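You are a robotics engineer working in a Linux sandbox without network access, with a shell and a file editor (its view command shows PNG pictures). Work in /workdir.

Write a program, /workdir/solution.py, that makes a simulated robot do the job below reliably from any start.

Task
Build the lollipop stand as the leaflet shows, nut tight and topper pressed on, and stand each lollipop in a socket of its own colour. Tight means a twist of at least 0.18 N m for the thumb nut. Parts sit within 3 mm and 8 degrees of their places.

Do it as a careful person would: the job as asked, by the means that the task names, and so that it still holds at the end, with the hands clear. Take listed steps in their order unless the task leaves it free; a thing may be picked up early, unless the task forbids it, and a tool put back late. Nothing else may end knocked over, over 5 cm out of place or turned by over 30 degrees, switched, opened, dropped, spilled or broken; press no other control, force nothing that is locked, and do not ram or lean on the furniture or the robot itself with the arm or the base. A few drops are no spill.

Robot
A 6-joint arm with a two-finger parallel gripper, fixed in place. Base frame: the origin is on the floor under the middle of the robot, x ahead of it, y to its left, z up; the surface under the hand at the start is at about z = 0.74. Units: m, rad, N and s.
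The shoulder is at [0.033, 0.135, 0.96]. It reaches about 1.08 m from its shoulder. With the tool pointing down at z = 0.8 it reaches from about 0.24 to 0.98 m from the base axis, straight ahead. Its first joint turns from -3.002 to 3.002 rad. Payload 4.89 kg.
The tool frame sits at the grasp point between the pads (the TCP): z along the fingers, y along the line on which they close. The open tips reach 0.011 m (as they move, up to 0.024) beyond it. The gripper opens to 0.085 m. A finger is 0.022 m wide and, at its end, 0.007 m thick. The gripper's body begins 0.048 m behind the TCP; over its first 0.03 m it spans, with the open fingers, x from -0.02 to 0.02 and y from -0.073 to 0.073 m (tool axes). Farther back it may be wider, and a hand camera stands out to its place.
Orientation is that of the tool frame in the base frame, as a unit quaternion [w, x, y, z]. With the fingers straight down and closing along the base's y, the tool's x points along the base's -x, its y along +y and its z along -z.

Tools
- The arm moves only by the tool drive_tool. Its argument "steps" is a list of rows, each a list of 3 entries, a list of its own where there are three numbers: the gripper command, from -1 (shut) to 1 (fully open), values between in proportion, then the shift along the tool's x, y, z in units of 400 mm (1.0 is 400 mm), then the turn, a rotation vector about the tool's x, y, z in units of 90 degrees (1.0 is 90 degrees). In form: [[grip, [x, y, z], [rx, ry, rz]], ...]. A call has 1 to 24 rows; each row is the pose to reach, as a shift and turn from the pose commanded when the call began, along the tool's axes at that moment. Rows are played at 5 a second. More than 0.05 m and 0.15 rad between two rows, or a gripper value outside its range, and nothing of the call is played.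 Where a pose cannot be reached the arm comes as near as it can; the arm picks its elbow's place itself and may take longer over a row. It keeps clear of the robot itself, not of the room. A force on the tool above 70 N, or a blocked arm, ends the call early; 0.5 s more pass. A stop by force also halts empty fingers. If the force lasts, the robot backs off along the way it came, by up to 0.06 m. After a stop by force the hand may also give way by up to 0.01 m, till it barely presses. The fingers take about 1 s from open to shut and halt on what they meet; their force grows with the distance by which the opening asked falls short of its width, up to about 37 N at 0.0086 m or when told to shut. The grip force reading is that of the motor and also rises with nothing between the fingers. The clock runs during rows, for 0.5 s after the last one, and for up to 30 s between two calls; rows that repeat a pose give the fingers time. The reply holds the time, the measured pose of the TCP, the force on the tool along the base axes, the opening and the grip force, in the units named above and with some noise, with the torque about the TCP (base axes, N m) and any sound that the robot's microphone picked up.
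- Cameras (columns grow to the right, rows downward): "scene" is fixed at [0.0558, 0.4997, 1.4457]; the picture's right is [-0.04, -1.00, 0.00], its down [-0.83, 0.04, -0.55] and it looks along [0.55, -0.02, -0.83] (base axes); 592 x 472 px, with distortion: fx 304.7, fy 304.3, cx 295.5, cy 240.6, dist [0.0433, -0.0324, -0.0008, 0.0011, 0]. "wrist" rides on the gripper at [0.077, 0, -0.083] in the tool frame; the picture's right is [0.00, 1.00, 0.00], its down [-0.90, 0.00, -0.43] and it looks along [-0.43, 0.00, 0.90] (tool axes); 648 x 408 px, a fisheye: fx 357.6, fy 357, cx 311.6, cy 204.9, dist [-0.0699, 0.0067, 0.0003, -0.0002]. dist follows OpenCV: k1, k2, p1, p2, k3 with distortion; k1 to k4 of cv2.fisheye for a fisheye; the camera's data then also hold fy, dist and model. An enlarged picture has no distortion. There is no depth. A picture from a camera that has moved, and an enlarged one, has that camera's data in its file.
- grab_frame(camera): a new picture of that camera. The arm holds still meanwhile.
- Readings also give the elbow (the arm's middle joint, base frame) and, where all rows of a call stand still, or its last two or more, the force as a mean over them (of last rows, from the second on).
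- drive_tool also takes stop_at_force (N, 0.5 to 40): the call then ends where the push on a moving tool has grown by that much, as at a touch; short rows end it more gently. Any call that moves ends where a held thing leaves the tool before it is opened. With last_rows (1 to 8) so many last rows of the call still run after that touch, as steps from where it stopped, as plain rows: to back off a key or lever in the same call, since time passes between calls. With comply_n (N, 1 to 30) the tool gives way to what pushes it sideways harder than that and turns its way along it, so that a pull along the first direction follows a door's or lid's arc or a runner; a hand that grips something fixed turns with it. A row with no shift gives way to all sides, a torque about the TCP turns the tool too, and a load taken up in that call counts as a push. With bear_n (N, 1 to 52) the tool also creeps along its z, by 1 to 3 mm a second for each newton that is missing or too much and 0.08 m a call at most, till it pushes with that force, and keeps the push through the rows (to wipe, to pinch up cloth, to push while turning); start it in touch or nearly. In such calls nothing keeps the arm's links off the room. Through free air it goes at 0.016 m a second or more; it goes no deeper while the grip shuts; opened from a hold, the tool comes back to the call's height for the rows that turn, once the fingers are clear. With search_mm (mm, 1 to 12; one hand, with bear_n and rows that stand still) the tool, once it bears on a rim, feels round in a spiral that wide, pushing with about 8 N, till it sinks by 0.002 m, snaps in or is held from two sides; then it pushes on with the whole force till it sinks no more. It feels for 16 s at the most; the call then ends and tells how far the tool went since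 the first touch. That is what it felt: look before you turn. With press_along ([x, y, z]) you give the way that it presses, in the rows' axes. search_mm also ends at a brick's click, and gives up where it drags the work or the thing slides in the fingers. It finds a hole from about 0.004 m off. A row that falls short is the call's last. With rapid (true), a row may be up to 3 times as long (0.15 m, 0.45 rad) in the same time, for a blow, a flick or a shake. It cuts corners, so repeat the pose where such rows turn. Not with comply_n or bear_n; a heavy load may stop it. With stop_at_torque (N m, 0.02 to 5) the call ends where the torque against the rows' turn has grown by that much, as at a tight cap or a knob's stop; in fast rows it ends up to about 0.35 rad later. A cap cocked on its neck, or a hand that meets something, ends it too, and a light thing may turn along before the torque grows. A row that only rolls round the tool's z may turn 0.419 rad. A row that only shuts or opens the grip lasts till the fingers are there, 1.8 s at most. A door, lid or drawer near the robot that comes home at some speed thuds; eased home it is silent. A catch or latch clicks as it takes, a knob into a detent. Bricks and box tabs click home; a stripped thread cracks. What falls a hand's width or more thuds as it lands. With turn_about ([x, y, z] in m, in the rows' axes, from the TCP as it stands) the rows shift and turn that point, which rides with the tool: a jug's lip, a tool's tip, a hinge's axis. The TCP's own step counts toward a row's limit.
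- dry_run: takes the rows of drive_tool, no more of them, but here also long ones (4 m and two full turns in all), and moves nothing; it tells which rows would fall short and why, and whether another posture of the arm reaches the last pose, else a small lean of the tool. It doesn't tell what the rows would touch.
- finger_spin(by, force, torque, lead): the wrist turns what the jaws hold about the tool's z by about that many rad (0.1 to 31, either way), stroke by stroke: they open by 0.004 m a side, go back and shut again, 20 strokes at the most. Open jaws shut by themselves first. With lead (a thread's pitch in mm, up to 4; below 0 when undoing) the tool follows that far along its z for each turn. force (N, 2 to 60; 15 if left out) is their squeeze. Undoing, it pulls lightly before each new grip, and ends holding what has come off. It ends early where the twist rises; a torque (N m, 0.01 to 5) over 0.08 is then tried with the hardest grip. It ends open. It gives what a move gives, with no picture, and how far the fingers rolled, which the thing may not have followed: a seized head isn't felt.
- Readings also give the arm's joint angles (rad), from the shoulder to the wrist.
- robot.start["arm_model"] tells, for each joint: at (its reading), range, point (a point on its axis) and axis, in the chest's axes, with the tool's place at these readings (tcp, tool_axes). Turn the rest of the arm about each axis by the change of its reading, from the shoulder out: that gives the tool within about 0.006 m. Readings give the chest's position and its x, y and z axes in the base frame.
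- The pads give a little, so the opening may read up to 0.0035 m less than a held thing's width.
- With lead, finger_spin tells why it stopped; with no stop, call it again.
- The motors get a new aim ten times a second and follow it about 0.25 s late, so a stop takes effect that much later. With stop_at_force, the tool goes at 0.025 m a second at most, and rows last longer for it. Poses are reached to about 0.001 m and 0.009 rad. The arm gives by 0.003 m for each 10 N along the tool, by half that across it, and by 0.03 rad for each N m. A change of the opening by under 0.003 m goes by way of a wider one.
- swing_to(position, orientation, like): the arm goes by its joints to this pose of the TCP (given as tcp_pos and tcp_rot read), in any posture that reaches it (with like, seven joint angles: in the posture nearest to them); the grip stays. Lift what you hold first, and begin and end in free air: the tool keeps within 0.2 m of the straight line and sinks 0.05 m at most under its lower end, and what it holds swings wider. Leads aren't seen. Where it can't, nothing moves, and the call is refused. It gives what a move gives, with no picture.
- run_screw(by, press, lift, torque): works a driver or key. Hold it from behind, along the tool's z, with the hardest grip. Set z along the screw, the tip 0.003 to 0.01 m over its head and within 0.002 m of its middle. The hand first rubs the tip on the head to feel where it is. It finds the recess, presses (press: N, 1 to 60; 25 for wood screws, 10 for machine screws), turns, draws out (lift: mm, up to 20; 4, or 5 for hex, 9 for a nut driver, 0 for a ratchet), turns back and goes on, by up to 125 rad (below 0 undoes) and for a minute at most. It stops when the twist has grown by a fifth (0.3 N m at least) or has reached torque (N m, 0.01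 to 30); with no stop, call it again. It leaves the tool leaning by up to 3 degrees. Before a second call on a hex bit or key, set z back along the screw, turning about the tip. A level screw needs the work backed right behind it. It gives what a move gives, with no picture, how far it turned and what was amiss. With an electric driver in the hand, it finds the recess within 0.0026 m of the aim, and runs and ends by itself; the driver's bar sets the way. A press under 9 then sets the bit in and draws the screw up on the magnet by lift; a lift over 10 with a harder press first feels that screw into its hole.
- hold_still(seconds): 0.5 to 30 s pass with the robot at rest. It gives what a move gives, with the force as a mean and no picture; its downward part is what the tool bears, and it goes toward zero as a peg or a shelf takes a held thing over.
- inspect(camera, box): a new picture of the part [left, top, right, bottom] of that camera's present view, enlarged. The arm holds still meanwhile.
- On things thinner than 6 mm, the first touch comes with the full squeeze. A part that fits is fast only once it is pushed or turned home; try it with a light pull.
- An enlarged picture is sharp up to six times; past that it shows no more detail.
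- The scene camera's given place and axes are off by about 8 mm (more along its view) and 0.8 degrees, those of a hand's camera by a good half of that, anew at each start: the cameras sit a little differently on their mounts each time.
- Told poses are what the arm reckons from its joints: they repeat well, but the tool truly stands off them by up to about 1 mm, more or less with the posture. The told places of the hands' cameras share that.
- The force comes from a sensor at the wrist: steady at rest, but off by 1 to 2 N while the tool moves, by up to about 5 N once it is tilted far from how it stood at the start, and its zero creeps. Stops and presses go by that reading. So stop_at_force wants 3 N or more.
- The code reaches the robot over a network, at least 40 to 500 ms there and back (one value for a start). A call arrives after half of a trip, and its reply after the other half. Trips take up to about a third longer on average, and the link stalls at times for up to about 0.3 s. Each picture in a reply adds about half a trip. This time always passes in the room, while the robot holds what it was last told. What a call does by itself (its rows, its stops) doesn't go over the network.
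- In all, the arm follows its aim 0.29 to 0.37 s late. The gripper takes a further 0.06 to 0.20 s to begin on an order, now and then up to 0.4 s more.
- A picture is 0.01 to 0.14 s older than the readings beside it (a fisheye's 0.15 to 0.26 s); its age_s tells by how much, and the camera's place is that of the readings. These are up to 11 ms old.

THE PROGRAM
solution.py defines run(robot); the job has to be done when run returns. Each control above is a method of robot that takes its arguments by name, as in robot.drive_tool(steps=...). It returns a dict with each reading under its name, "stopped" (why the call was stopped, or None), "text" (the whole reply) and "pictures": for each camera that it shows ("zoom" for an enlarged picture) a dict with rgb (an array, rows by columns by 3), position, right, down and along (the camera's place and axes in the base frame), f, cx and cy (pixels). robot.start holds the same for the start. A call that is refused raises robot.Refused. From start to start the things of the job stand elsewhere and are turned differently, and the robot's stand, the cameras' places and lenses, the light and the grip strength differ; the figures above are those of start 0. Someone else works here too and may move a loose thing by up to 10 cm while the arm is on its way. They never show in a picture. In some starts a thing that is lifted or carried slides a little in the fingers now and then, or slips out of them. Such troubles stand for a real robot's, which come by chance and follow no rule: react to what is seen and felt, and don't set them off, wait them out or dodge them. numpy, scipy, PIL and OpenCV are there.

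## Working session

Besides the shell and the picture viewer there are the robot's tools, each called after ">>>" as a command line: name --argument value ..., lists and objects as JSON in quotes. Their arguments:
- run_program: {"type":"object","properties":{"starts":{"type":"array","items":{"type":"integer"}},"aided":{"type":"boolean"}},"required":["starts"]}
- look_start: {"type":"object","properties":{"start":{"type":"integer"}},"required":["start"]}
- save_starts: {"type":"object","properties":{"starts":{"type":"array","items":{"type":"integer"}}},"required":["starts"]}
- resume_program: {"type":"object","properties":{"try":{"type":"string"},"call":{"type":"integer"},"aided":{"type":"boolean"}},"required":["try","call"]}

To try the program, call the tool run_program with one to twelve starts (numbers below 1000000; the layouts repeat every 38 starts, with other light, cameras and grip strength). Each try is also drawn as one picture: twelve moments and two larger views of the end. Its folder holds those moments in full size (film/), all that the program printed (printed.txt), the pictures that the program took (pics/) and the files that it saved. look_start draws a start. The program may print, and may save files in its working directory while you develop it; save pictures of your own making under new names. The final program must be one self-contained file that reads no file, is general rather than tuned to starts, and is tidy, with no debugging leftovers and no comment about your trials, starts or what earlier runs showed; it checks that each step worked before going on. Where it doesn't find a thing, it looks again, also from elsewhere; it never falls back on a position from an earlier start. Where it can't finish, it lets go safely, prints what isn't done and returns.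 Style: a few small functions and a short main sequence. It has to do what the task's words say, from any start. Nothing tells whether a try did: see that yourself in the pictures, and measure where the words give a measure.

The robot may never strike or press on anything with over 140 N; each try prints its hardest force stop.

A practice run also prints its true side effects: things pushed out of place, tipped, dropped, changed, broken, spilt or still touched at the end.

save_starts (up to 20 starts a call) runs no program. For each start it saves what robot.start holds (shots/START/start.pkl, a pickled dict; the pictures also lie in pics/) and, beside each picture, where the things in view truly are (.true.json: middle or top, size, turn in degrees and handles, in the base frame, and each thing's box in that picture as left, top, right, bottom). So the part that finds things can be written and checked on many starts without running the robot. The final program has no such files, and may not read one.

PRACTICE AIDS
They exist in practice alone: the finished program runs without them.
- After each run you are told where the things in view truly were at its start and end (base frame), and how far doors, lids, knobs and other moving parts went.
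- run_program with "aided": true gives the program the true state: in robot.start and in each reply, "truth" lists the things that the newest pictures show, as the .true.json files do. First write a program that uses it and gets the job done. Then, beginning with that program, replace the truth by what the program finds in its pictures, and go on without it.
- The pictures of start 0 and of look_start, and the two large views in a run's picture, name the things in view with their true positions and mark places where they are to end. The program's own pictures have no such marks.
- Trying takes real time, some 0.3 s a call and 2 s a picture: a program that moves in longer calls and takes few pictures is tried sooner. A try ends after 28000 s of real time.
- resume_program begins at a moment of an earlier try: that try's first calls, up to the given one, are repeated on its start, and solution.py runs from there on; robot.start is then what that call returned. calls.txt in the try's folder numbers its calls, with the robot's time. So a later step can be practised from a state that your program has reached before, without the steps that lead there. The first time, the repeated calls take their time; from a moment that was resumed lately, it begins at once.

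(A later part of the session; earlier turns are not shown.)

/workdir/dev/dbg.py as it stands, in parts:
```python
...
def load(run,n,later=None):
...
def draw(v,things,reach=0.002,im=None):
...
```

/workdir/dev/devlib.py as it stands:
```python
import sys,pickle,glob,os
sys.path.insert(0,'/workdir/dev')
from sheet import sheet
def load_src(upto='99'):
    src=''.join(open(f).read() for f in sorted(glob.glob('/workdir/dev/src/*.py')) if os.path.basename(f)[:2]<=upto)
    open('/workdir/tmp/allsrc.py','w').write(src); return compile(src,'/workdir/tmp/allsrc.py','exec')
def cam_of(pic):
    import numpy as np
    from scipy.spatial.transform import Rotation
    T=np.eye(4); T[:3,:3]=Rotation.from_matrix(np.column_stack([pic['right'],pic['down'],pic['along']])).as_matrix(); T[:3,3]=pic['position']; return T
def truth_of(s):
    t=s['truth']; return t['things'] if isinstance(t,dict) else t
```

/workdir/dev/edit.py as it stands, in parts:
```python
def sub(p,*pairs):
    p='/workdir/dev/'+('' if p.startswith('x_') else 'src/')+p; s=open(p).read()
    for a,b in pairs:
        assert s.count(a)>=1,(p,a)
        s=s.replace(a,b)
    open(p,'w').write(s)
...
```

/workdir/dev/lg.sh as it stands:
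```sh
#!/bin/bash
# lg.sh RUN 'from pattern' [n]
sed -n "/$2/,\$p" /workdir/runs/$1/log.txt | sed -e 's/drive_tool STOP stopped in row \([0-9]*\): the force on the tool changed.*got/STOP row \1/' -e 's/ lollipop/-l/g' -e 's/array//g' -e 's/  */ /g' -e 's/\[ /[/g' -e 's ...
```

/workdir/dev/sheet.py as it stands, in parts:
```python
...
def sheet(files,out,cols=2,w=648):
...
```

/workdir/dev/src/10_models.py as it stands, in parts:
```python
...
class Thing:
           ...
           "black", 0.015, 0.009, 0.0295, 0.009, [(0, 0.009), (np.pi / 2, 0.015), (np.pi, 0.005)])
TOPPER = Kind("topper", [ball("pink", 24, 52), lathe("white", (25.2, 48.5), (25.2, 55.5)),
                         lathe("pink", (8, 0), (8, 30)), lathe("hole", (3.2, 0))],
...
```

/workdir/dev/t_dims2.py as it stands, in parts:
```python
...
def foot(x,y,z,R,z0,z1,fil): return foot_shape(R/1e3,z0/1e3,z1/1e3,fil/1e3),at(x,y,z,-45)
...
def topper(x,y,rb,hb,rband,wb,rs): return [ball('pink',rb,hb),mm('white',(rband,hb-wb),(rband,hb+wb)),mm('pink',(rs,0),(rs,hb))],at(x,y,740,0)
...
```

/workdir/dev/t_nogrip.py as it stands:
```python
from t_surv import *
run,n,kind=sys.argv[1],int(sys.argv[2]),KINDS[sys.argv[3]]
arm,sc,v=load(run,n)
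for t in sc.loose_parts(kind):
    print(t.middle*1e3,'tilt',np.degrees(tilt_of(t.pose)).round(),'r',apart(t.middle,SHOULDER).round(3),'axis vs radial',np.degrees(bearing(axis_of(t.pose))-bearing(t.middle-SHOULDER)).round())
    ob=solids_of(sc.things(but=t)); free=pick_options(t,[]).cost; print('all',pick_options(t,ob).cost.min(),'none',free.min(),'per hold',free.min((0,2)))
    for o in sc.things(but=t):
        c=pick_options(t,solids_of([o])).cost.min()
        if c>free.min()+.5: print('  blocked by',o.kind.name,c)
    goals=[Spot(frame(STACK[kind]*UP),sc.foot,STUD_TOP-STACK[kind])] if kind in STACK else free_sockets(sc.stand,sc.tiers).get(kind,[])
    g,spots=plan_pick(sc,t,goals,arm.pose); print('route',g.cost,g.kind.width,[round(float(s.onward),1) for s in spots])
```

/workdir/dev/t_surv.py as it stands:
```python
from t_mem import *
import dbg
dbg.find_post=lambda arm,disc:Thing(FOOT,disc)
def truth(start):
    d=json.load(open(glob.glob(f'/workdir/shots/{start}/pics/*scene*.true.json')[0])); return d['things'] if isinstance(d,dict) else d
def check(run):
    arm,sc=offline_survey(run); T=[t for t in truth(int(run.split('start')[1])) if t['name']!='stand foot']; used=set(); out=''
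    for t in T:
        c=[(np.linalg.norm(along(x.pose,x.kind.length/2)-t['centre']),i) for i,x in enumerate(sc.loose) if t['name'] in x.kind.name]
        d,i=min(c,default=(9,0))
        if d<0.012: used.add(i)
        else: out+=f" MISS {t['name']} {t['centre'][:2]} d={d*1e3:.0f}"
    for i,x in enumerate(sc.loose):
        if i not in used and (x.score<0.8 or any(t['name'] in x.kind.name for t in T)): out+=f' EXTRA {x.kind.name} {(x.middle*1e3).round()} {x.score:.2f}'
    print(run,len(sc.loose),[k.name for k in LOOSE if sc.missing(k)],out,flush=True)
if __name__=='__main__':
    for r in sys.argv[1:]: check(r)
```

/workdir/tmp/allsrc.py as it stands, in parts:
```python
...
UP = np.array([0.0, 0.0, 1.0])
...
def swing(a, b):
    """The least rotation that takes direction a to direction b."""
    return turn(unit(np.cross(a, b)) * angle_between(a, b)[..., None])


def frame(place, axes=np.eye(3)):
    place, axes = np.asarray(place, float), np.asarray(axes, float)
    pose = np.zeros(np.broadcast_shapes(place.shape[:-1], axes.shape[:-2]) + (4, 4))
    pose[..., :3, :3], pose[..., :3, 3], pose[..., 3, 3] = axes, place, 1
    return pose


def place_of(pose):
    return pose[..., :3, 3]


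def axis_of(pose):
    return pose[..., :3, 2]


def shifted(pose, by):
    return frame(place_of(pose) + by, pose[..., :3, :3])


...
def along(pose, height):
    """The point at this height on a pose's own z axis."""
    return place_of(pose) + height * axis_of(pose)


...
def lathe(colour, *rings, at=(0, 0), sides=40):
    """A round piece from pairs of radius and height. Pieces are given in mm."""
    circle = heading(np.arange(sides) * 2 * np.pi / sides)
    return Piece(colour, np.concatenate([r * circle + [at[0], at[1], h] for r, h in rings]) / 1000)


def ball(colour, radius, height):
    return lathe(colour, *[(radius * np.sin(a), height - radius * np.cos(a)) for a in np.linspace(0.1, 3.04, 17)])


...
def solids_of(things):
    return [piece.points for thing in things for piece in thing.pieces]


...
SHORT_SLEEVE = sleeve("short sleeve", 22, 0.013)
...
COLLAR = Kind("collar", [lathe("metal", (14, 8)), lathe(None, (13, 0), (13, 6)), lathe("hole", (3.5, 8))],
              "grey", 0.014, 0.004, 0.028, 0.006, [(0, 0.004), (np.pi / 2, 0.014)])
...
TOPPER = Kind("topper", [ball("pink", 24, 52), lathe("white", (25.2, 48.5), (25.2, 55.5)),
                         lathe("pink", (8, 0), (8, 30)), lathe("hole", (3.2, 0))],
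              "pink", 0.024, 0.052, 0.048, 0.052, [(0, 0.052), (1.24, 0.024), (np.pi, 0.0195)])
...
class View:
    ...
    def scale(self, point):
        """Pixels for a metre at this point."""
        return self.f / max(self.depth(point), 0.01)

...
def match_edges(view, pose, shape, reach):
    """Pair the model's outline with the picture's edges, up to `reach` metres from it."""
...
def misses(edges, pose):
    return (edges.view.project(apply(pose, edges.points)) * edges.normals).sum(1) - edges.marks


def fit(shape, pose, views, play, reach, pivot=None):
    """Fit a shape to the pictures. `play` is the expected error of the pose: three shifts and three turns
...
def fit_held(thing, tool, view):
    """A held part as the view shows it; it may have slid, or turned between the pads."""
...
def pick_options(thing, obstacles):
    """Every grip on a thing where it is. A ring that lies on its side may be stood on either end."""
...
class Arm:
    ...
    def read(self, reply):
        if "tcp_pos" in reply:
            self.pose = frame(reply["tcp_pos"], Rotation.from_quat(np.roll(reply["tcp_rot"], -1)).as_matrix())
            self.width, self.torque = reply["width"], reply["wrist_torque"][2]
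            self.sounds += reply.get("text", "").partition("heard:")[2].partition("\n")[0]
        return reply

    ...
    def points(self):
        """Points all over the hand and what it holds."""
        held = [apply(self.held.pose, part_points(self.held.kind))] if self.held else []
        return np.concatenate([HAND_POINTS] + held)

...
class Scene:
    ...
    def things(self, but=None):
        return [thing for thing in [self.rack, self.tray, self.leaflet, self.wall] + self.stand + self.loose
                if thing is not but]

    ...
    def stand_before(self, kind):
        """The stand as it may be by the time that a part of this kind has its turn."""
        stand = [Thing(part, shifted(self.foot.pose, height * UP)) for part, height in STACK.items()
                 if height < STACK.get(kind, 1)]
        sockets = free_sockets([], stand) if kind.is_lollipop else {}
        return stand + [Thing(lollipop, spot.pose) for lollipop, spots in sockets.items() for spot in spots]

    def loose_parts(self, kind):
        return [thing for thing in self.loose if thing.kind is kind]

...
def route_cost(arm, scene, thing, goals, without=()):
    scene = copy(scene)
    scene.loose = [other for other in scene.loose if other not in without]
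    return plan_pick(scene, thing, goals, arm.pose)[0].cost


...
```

```bash
cd /workdir/dev; cat > t_top.py <<'EOF'
from dbg import *
import re
data=[]
for f in sorted(glob.glob('../runs/02[357]_*/log.txt')+glob.glob('../runs/030_*/log.txt')):
    run=f.split('/')[2]
    for tilt,n in re.findall(r'PICK topper.*tilt (\d+).*\n(?:(?!.*PICK).*\n)*?.*#(\d+) hold',open(f).read()):
        try: arm,sc,v=load(run,int(n))
        except Exception as e: continue
        if int(tilt)>4 or not arm.held or arm.held.kind is not TOPPER: continue
        data.append((run,n,arm,v))
def shape(p):
    R,rb,lo,hi,rs,z0,fil=p
    return [ball("pink",R,52),lathe("white",(rb,52-lo),(rb,52+hi)),lathe("pink",(rs-fil,z0),(rs,z0+fil),(rs,30))]
def resid(p,verbose=False):
    out=[]
    for run,n,arm,v in data:
        pose=arm.pose@arm.held.pose; pose=frame(along(pose,.052),swing(axis_of(pose),axis_of(arm.pose@inv(arm.pose)@pose))@pose[:3,:3])@frame(-.052*UP)
        sh=shape(p); piv=frame(along(pose,.052),pose[:3,:3])
        q,s=fit(sh,pose,[v],(.0015,.0015,.0015,.02,.02,1e-6),.003,piv)
        row=[]
        for k,piece in enumerate(sh):
            e=match_edges(v,q,[pc if j==k else pc._replace(colour=None) for j,pc in enumerate(sh)],.002); m=-misses(e,q)/v.scale(along(q,.04))*1e3
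            if k==2: end=(e.points[:,2]<.003)&(e.normals[:,1]<-.7); row+=[np.median(m[end&e.clear]),np.median(m[(e.points[:,2]>.004)&e.clear])]
            elif k==0: front=e.points[:,2]<.052; row+=[np.median(m[front&e.clear]),np.median(m[~front&e.clear]) if (~front&e.clear).any() else np.nan]
            else: row+=[np.median(m[e.clear])]
        a=-axis_of(arm.held.pose); b=-axis_of(inv(arm.pose)@q); d=(place_of(inv(arm.pose)@q)-place_of(arm.held.pose))*1e3
        out.append([np.degrees(np.arctan2(a[0],a[2])),np.degrees(np.arctan2(b[0],b[2])-np.arctan2(a[0],a[2])),d[0],d[2],s]+row)
        if verbose: print(run,n,np.round(out[-1],2).tolist())
    return np.array(out)
if __name__=='__main__':
    o=resid((24,25.2,3.5,3.5,8,0,0),True); print(np.nanmedian(o,0).round(2).tolist())
EOF
python3 t_top.py 2>&1 | grep -v Warn
```

```text
023_start1 61 [19.78, -0.4, -0.34, 0.74, 0.9, -0.1, -0.13, 0.01, 0.05, -0.01]
023_start2 52 [20.15, -0.47, -0.51, 1.36, 0.81, -0.28, -0.07, 0.01, 0.05, -0.03]
023_start2 60 [20.03, -0.75, -0.35, 1.0, 0.92, -0.3, 0.02, 0.06, 0.05, -0.17]
023_start29 71 [20.07, -0.33, -0.23, 0.54, 0.96, -0.15, -0.06, 0.01, 0.02, 0.05]
023_start35 57 [19.91, -0.4, 0.07, 0.25, 0.89, -0.12, 0.02, 0.05, 0.08, -0.1]
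023_start6 59 [20.03, -0.18, -0.24, 0.81, 0.87, -0.07, -0.38, 0.01, 0.02, 0.08]
027_start12 62 [20.07, -0.51, -0.26, 0.6, 0.88, -0.19, -0.03, 0.05, 0.07, -0.03]
027_start18 53 [20.4, -0.35, -0.31, 0.55, 0.97, -0.08, -0.03, -0.03, -0.01, 0.09]
027_start3 23 [29.97, -0.88, -0.24, 0.31, 0.82, -0.33, -0.05, 0.04, 0.04, -0.01]
027_start33 50 [19.87, -0.15, -0.12, 1.15, 0.98, -0.15, -0.02, -0.02, 0.01, 0.09]
027_start4 48 [20.25, -0.69, -0.85, 0.28, 0.99, -0.21, 0.06, 0.06, 0.08, -0.08]
027_start7 44 [20.1, -0.54, -0.08, 0.67, 0.84, -0.24, 0.06, 0.01, 0.04, -0.09]
030_start13 44 [19.86, -0.12, -0.22, 0.61, 0.94, -0.07, -0.05, -0.02, 0.01, 0.09]
030_start14 48 [20.16, -0.68, -0.56, 1.12, 0.92, -0.29, -0.0, 0.04, 0.04, -0.12]
030_start14 68 [19.97, -0.31, -0.34, 1.43, 0.94, -0.3, 0.05, 0.01, 0.05, -0.12]
030_start16 45 [30.13, -0.82, -0.29, 0.8, 0.86, -0.38, 0.03, 0.02, 0.03, -0.04]
030_start18 44 [20.06, -0.16, 0.02, 0.39, 0.95, -0.07, -0.0, -0.04, -0.0, 0.08]
030_start3 26 [29.85, -0.79, -0.04, 0.31, 0.81, -0.3, -0.04, 0.05, 0.07, -0.04]
030_start3 56 [20.08, -0.25, -0.24, 0.43, 0.99, -0.11, 0.01, 0.08, 0.07, -0.05]
030_start4 48 [20.05, -0.58, -0.55, 0.74, 0.97, -0.19, 0.07, 0.06, 0.08, -0.08]
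030_start9 45 [20.07, -0.26, 0.25, 0.95, 0.87, -0.12, -0.08, 0.04, 0.07, -0.03]
[20.07, -0.4, -0.24, 0.67, 0.92, -0.19, -0.02, 0.02, 0.05, -0.03]
```

```bash
cd /workdir/dev; python3 - <<'EOF' 2>&1 | grep -v -i warn
from t_top import *
for p in [(24,25.2,3.5,3.5,8,0,.8),(24,25.2,3.5,3.5,8,0,1.5),(24,25.2,3.5,3.5,8,.7,0),(23.9,25.1,3.5,3.5,8,0,1.2),(23.8,25,3.5,3.5,8,0,1.2),(24,25.2,3.6,3.6,8,0,1.2),(23.8,25.1,3.5,3.5,7.9,0,1)]:
    o=resid(p); l30=o[:,0]>25; print(p,np.nanmedian(o[~l30,1:],0).round(2).tolist(),'sd',o[:,1:4].std(0).round(2).tolist(),'30:',np.nanmedian(o[l30,1:6],0).round(2).tolist())
EOF
```

```text
(24, 25.2, 3.5, 3.5, 8, 0, 0.8) [0.0, 0.33, 0.55, 0.88, -0.26, -0.0, 0.01, 0.09, -0.07] sd [0.65, 0.72, 0.37] 30: [-1.57, -1.26, 1.03, 0.76, -0.07]
(24, 25.2, 3.5, 3.5, 8, 0, 1.5) [-0.6, -0.37, 0.62, 0.84, -0.13, -0.0, 0.01, 0.96, -0.03] sd [0.8, 0.93, 0.51] 30: [-1.61, -1.3, 1.08, 0.74, -0.07]
(24, 25.2, 3.5, 3.5, 8, 0.7, 0) [-0.04, 0.28, 0.42, 0.89, -0.24, -0.0, 0.01, 0.07, -0.07] sd [0.6, 0.64, 0.37] 30: [-1.54, -1.22, 1.04, 0.76, -0.08]
(23.9, 25.1, 3.5, 3.5, 8, 0, 1.2) [-0.18, 0.41, 0.37, 0.88, -0.14, 0.01, 0.02, 0.4, -0.05] sd [0.77, 0.86, 0.48] 30: [-1.59, -1.02, 0.71, 0.74, -0.05]
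(23.8, 25, 3.5, 3.5, 8, 0, 1.2) [-0.14, 0.48, 0.1, 0.88, -0.11, 0.04, 0.03, 0.2, -0.08] sd [0.7, 0.75, 0.44] 30: [-1.6, -0.76, 0.34, 0.75, -0.03]
(24, 25.2, 3.6, 3.6, 8, 0, 1.2) [0.17, 0.42, 0.59, 0.87, -0.17, -0.01, 0.0, 0.22, -0.04] sd [0.76, 0.87, 0.45] 30: [-1.38, -1.13, 0.96, 0.73, -0.05]
(23.8, 25.1, 3.5, 3.5, 7.9, 0, 1) [0.07, 0.76, -0.17, 0.93, -0.14, 0.01, 0.02, 0.1, -0.03] sd [0.59, 0.59, 0.41] 30: [-1.37, -0.54, 0.21, 0.76, -0.04]
```

```bash
cd /workdir/dev; python3 - <<'EOF' 2>&1 | grep -v -i warn
from t_top import *
for p in [(23.8,25.2,3.5,3.5,8,0,0),(23.8,25,3.5,3.5,8,0,0),(24,25.2,4,4,8,0,0),(24,25,4,4,8,0,0),(24,24.8,4,4,8,0,0),(23.9,24.8,4,4,8,0,0),(23.8,24.8,4,4,8,0,0),(23.9,25,3.8,3.8,8,0,0),(24,25.5,3.5,3.5,8,0,0),(23.9,24.5,4.5,4.5,8,0,0)]:
    o=resid(p); l30=o[:,0]>25; print(p,np.nanmedian(o[~l30,1:],0).round(2).tolist(),'sd',o[:,1:4].std(0).round(2).tolist(),'30:',np.nanmedian(o[l30,1:6],0).round(2).tolist())
EOF
```

```text
(23.8, 25.2, 3.5, 3.5, 8, 0, 0) [-0.47, -0.07, 0.24, 0.94, -0.01, 0.03, -0.0, 0.03, -0.06] sd [0.24, 0.26, 0.34] 30: [-0.97, -0.19, -0.03, 0.83, -0.1]
(23.8, 25, 3.5, 3.5, 8, 0, 0) [-0.62, -0.1, 0.26, 0.94, -0.06, 0.03, 0.03, 0.04, -0.06] sd [0.23, 0.25, 0.34] 30: [-1.09, -0.22, -0.03, 0.83, -0.15]
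(24, 25.2, 4, 4, 8, 0, 0) [0.07, -0.16, 0.7, 0.93, 0.01, -0.03, -0.05, 0.03, -0.05] sd [0.22, 0.24, 0.34] 30: [-0.32, -0.24, 0.4, 0.82, -0.11]
(24, 25, 4, 4, 8, 0, 0) [-0.09, -0.21, 0.65, 0.92, -0.06, -0.03, -0.01, 0.05, -0.04] sd [0.21, 0.25, 0.34] 30: [-0.46, -0.27, 0.41, 0.82, -0.14]
(24, 24.8, 4, 4, 8, 0, 0) [-0.27, -0.26, 0.71, 0.93, -0.1, -0.01, 0.02, 0.05, -0.04] sd [0.2, 0.24, 0.33] 30: [-0.56, -0.28, 0.41, 0.82, -0.2]
(23.9, 24.8, 4, 4, 8, 0, 0) [-0.31, -0.15, 0.48, 0.93, -0.04, -0.0, 0.01, 0.04, -0.05] sd [0.21, 0.25, 0.33] 30: [-0.65, -0.22, 0.18, 0.82, -0.1]
(23.8, 24.8, 4, 4, 8, 0, 0) [-0.34, -0.05, 0.19, 0.93, 0.04, 0.01, -0.01, 0.01, -0.07] sd [0.21, 0.24, 0.33] 30: [-0.68, -0.09, -0.07, 0.81, -0.04]
(23.9, 25, 3.8, 3.8, 8, 0, 0) [-0.33, -0.14, 0.42, 0.93, -0.05, -0.01, 0.0, 0.04, -0.05] sd [0.23, 0.25, 0.34] 30: [-0.73, -0.24, 0.2, 0.82, -0.12]
(24, 25.5, 3.5, 3.5, 8, 0, 0) [-0.14, -0.22, 0.65, 0.92, -0.07, -0.03, -0.0, 0.05, -0.04] sd [0.24, 0.25, 0.34] 30: [-0.64, -0.28, 0.4, 0.82, -0.21]
(23.9, 24.5, 4.5, 4.5, 8, 0, 0) [-0.09, -0.08, 0.44, 0.92, 0.05, -0.01, -0.01, 0.01, -0.06] sd [0.18, 0.24, 0.34] 30: [-0.23, -0.09, 0.13, 0.82, -0.0]
```

```bash
cd /workdir/dev; python3 - <<'EOF'
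from edit import *
sub('10_models.py',('[ball("pink", 24, 52), lathe("white", (25.2, 48.5), (25.2, 55.5)),','[ball("pink", 23.85, 52), lathe("white", (25.1, 48), (25.1, 56)),'))
EOF
cat > t_chain.py <<'EOF'
from dbg import *
for run,ns in (('030_start16',range(45,52)),('027_start12',range(62,68)),('030_start4',(48,49,50)),('027_start3',(59,60,61)),('030_start14',(68,69))):
    held=None; out=[]
    for n in ns:
        arm,sc,v=load(run,n)
        held=held or arm.held; first=held if not out else first
        seen=fit_held(Thing(held.kind,arm.pose@held.pose),arm.pose,v); held=Thing(held.kind,inv(arm.pose)@seen.pose)
        out.append(f'{(place_of(held.pose)-place_of(first.pose))*1e3} {seen.score:.2f}')
    print(run,*out)
EOF
python3 t_chain.py; cd ..; dev/lg.sh 030_start10 'scene:' 70 | grep -v "hold s\|host\|STOP\|grasp\|lower on\|shows" | cut -c1-200
```

```text
030_start16 [-0.2 -0.5  0.4] 0.87 [-0.1  0.1  0.7] 0.94 [-0.  -0.3  0.9] 0.93 [ 0.1 -0.2  1. ] 0.93 [0.1 0.2 1.3] 0.92 [-0.1 -0.4  0.8] 0.93 [ 0.1 -0.2  0.9] 0.93
027_start12 [-0.   0.2  0.2] 0.87 [-0.   0.7 -0.3] 0.87 [ 0.1  0.8 -0.1] 0.88 [-0.1  0.3  0.2] 0.84 [-0.1  0.3  0. ] 0.86 [-0.   0.3  0. ] 0.87
030_start4 [-0.3 -0.1  0.3] 0.97 [0.  0.2 0. ] 0.99 [ 0.1 -0.1  0.3] 0.98
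027_start3 [ 1.3  0.4 -0.1] 0.94 [ 1.2  1.5 -0.7] 0.84 [ 1.4  1.4 -0.7] 0.83
030_start14 [-0.1 -0.1  1.1] 0.94 [-0.1 -0.4  0.5] 0.91
[27 56] scene: foot [415. 473.4 741.6] yaw 39.9 0.99 fixtures [0.75, 0.59, 0.49] loose 17 [] fix [-3.2 1. -4.7] [-0.2 0.3 -0. ]
[27 56] PICK short sleeve [106. 459. 752.] tilt 1 goals 1
[29 87] #14 confirm short sleeve s 1.00 moved [-0.2 -2.5 0.6] tilt 1
[43 122] #17 left short sleeve at goal
[43 122] PICK large tier [284. 654. 747.] tilt 0 goals 1
[45 130] #18 confirm large tier s 0.84 moved [-0.9 -3.3 -0.3] tilt 0
[45 130] #18 observe: gone [('collar', ([526., 927., 744.]))] new []
[59 166] #21 left large tier at goal
[59 166] PICK long sleeve [234. 932. 774.] tilt 0 goals 1
[61 172] #22 confirm long sleeve s 0.91 moved [-2.4 -3.5 -1.1] tilt 0
[75 205] #25 left long sleeve at goal
[75 205] PICK small tier [459. 782. 747.] tilt 0 goals 1
[77 210] #26 confirm small tier s 0.92 moved [-0.8 -2.9 0.8] tilt 0
[77 210] #26 observe: gone [] new [('collar', ([528., 927., 744.]), 1.0)]
[90 241] #29 left small tier at goal
[92 247] #30 confirm collar s 1.00 moved [-2.1 -2. -0. ] tilt 0
[92 247] !! TROUBLE there is no way to grip the collar
[103 270] #35 find_stand [0.82, 0.95, 0.81] [(([-0.5, 2.4, 0.1]), -0.2), (([-0.6, 0.9, 0.5]), -0.1), (([-0.9, 1.8, 0.8]), -0.1)]
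[106 279] #36 confirm collar s 1.00 moved [-0.1 -0. 0. ] tilt 0
[106 279] !! TROUBLE there is no way to grip the collar
[117 303] #41 find_stand [0.82, 0.95, 0.74] [(([0.1, -0. , 0.2]), -0.0), (([0. , -0.1, 0.1]), -0.0), (([-0. , -0.3, -0.1]), 0.1)]
[120 313] #42 confirm collar s 1.00 moved [-0. 0.1 0. ] tilt 0
[120 313] !! TROUBLE there is no way to grip the collar
[120 313] !! TROUBLE there is no way to grip the collar
[121 315] END real 508s cpu 45s pictures 42 MB 325
```

```bash
cd /workdir/dev; python3 t_nogrip.py 030_start10 42 collar; python3 - <<'EOF'
from dbg import *
arm,sc,v=load('030_start10',17); sc.stand.append(Thing(SHORT_SLEEVE,shifted(sc.foot.pose,.018*UP)))
t=sc.loose_parts(COLLAR)[0]; fixtures=[sc.rack,sc.leaflet,sc.foot]
print([pick_options(t, solids_of(fixtures + more)).cost.min() for more in ([], sc.stand_before(t.kind))], route_cost(arm,sc,t,[]))
for o in sc.things(but=t):
    c=pick_options(t,solids_of([o])).cost.min(); print(o.kind.name,round(c,1),end='; ')
ims=[]
for n in (18,30,42):
    arm,sc,v=load('030_start10',n); ims.append(draw(v,sc.things()))
sheet(ims,'/workdir/tmp/a.png',3,648)
EOF
```

```text
[525.8 924.9 744.1] tilt 0.0 r 1.036 axis vs radial -183.0
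all inf none 1.5060846997661566 per hold [inf inf inf inf inf 1.5 inf inf inf inf inf inf inf inf inf]
  blocked by foot 5.146027955443985
  blocked by long sleeve 4.5060846997661566
  blocked by small tier inf
route inf 0.028 [0.0]
[np.float64(9.227913413382526), np.float64(inf)] inf
rack 1.6; tray 1.6; leaflet 1.6; wall 1.6; foot 9.2; short sleeve 1.6; orange lollipop 1.6; thumb nut 1.6; yellow lollipop 1.6; long sleeve 1.6; large tier 1.6; green lollipop 1.6; topper 1.6; yellow lollipop 1.6; small tier inf; orange lollipop 1.6; green lollipop 1.6; purple lollipop 1.6; purple lollipop 1.6; red lollipop 1.6; red lollipop 1.6; 
```

View /workdir/tmp/a.png

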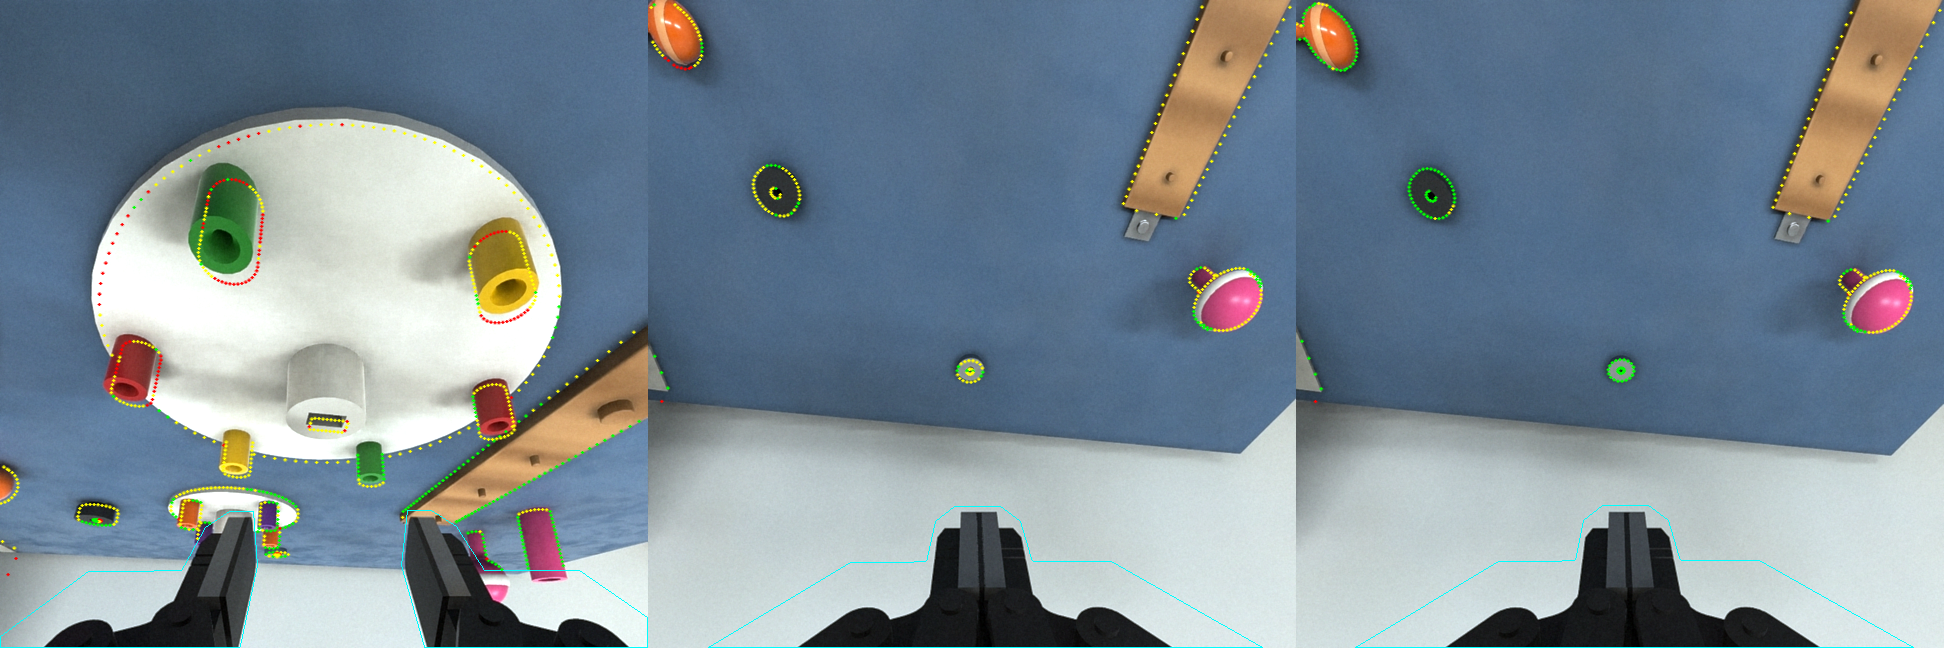

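```bash
cd /workdir; awk '/PICK green/{n++} n>=2 && n<=6' runs/030_start14/log.txt | sed -e 's/ lollipop/-l/g' -e 's/array//g' -e 's/  */ /g' -e 's/\[ /[/g' -e 's/\.[0-9]\] /] /' | grep -v "STOP\|host" | cut -c1-130 | head -50; grep -c "PICK green" runs/030_start14/log.txt; dev/lg.sh 030_start3 '\[ 5[56]' 400 | grep -i "green\|find_stand" | head -12 | cut -c1-150;  grep "shows green" runs/030_start3/log.txt
```

```text
[464 1131] PICK green-l [777. 118. 753.] tilt 83 goals 1
[467 1145] #108 confirm green-l s 0.97 moved [-0.9 0.6 0. ] tilt 83
[468 1150] grasp BY STICK cost 30.5 gap 22 lean [80. 0.] tool tilt 3
[472 1157] #109 hold s [0.95] grip [-0.6 -0.6 17.9] lean [76.5 -0.1] tip moved [-1. -1. 2.9] w 3.9
[474 1162] #110 hold s [0.95] grip [0.1 -0.4 18. ] lean [77.4 0. ] tip moved [0.9 0.2 -0.6] w 3.9
[476 1166] lower on table short 1.0 raised 0.2 side [0. 0.1] green-l
[481 1174] #111 confirm green-l s 0.93 moved [-0.4 -0.6 0.2] tilt 83
[481 1174] #111 left green-l at halt
[481 1174] PICK green-l [464. 371. 753.] tilt 83 goals 1
[483 1181] #112 confirm green-l s 0.94 moved [-0. 0.1 0.2] tilt 83
[484 1185] grasp BY STICK cost 30.2 gap 22 lean [80. 0.] tool tilt 3
[488 1193] #113 hold s [0.95] grip [-1. -0.3 17.2] lean [78.7 -0.2] tip moved [-0.3 -0.8 1.1] w 3.9
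[490 1196] #114 hold s [0.95] grip [-1.1 -0.1 17.2] lean [78.6 -0. ] tip moved [-0.1 0.3 0.1] w 3.9
[492 1200] lower on table short 0.4 raised 0.7 side [0.5 0.3] green-l
[497 1207] #115 confirm green-l s 0.94 moved [0.5 0.2 0.4] tilt 82
[497 1207] #115 left green-l at halt
[497 1207] PICK green-l [465. 371. 754.] tilt 82 goals 1
[499 1216] #116 confirm green-l s 0.96 moved [0.1 -0.2 -0.1] tilt 82
[500 1221] grasp BY STICK cost 30.4 gap 22 lean [80. 0.] tool tilt 2
[504 1229] #117 hold s [0.95] grip [-0.8 -0.1 16.9] lean [79.4 -0. ] tip moved [-0.4 0.1 0.4] w 3.9
[506 1232] #118 hold s [0.95] grip [-0.8 -0.2 16.9] lean [79.7 -0.1] tip moved [0.1 -0.1 -0.2] w 3.9
[508 1236] lower on table short -0.2 raised 1.0 side [-0.2 -0. ] green-l
[513 1243] #119 confirm green-l s 0.94 moved [-0.2 -0.5 0.4] tilt 82
[513 1243] #119 left green-l at halt
[513 1243] PICK green-l [464. 371. 754.] tilt 82 goals 1
[515 1252] #120 confirm green-l s 0.91 moved [0.3 -0.2 -0.1] tilt 82
[516 1258] grasp BY STICK cost 30.5 gap 22 lean [80. -0.] tool tilt 2
[520 1266] #121 hold s [0.95] grip [-1. -0.3 17.2] lean [79.8 -0.1] tip moved [-0.2 -0.8 -0. ] w 3.9
[522 1268] #122 hold s [0.95] grip [-0.7 -0.4 17.2] lean [80.4 0. ] tip moved [0.4 0. -0.5] w 3.9
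[524 1272] lower on table short -0.2 raised 0.5 side [0.3 0.2] green-l
[529 1280] #123 confirm green-l s 0.93 moved [0.2 0.2 0.3] tilt 82
[529 1280] #123 left green-l at halt
[529 1280] PICK green-l [464. 371. 754.] tilt 83 goals 1
[531 1289] #124 confirm green-l s 0.92 moved [-0.2 -0.3 0.1] tilt 83
[532 1295] grasp BY STICK cost 30.2 gap 22 lean [80. 0.] tool tilt 3
[536 1302] #125 hold s [0.95] grip [-0.8 -0.3 16.6] lean [79.1 -0. ] tip moved [-0.4 -0.1 0.8] w 3.9
[538 1305] #126 hold s [0.95] grip [-0.7 -0.3 16.6] lean [78.7 -0. ] tip moved [0. 0. 0.3] w 3.9
[540 1309] lower on table short -0.2 raised 1.3 side [0. -0.1] green-l
[545 1317] #127 confirm green-l s 0.99 moved [0.1 -0.5 0.2] tilt 82
[545 1317] #127 left green-l at halt
16
[567 1297] #141 find_stand [0.78, 0.88, 0.73] [(([0.2, 0.2, 0.4]), 0.1), (([0.2, -0.3, -0.2]), 0.0), (([-0.6, -0.3, 0.2]), 0.1)]
[567 1297] #141 shows green-l False [0.2]
[569 1307] #142 observe: gone [] new [('green-l', ([579., 640., 753.]), 0.52)]
[571 1311] #143 confirm green-l s 0.11 moved [1. -1.8 0. ] tilt 82
[571 1311] !! TROUBLE the green-l is not where it was
[612 1382] !! TROUBLE the green-l is not in sight
[624 1407] #168 find_stand [0.79, 0.85, 0.73] [(([0.1, -0.1, 0.1]), 0.1), (([0.1, -0.1, 0.1]), -0.0), (([0.1, -0.1, 0. ]), 0.1)]
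[624 1407] #168 shows green-l False [0.24]
[667 1487] !! TROUBLE the green-l is not in sight
[679 1511] #194 find_stand [0.8, 0.86, 0.73] [(([0. , 0.1, -0.1]), 0.1), (([-0. , 0.1, -0.2]), 0.0), (([-0.1, 0.2, -0.2]), 0.0)]
[679 1511] #194 shows green-l False [0.25]
[685 1527] #197 observe: gone [] new [('green-l', ([683., 561., 753.]), np.float64(0.52))]
[ 316  781.9]   #68 shows green lollipop True [0.89]
[ 410  974.8]   #95 shows green lollipop True [0.8]
[ 567 1297.1]   #141 shows green lollipop False [0.2]
[ 624 1407.2]   #168 shows green lollipop False [0.24]
[ 679 1511.8]   #194 shows green lollipop False [0.25]
```

```bash
cd /workdir; wc -l dev/src/*.py; ls runs | tail -20; ls dev
```

```text
  126 dev/src/00_head.py
  212 dev/src/10_models.py
  193 dev/src/20_vision.py
  247 dev/src/30_detect.py
  238 dev/src/40_plan.py
  114 dev/src/50_arm.py
  233 dev/src/55_scene.py
  398 dev/src/60_job.py
 1761 total
026_start21
026_start8
027_start10
027_start12
027_start16
027_start18
027_start3
027_start33
027_start4
027_start7
028_start3
029_start3
030_start10
030_start13
030_start14
030_start16
030_start18
030_start3
030_start4
030_start9
build.sh
colors.py
dbg.py
devlib.py
edit.py
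lg.sh
ortho_scene.py
p2.py
probe_head.py
probe_kin.py
probe_lib.py
sheet.py
src
sum.sh
t_cal.py
t_cal2.py
t_cal3.py
t_chain.py
t_cmd.py
t_conf.py
t_conv.py
t_det.py
t_dims.py
t_dims2.py
t_env.py
t_far.py
t_far2.py
t_far3.py
t_foot.py
t_hand.py
t_hold.py
t_mem.py
t_mix.py
t_nogrip.py
t_plan.py
t_post.py
t_post2.py
t_post3.py
t_post4.py
t_raw.py
t_reach.py
t_s2.py
t_shows.py
t_shows2.py
t_sight.py
t_sock.py
t_sock2.py
t_sock3.py
t_sock4.py
t_surv.py
t_tip2.py
t_tipall.py
t_tips.py
t_top.py
t_trap.py
t_why.py
t_x.py
t_zoom.py
x_debug.py
x_probe.py
x_survey.py
```

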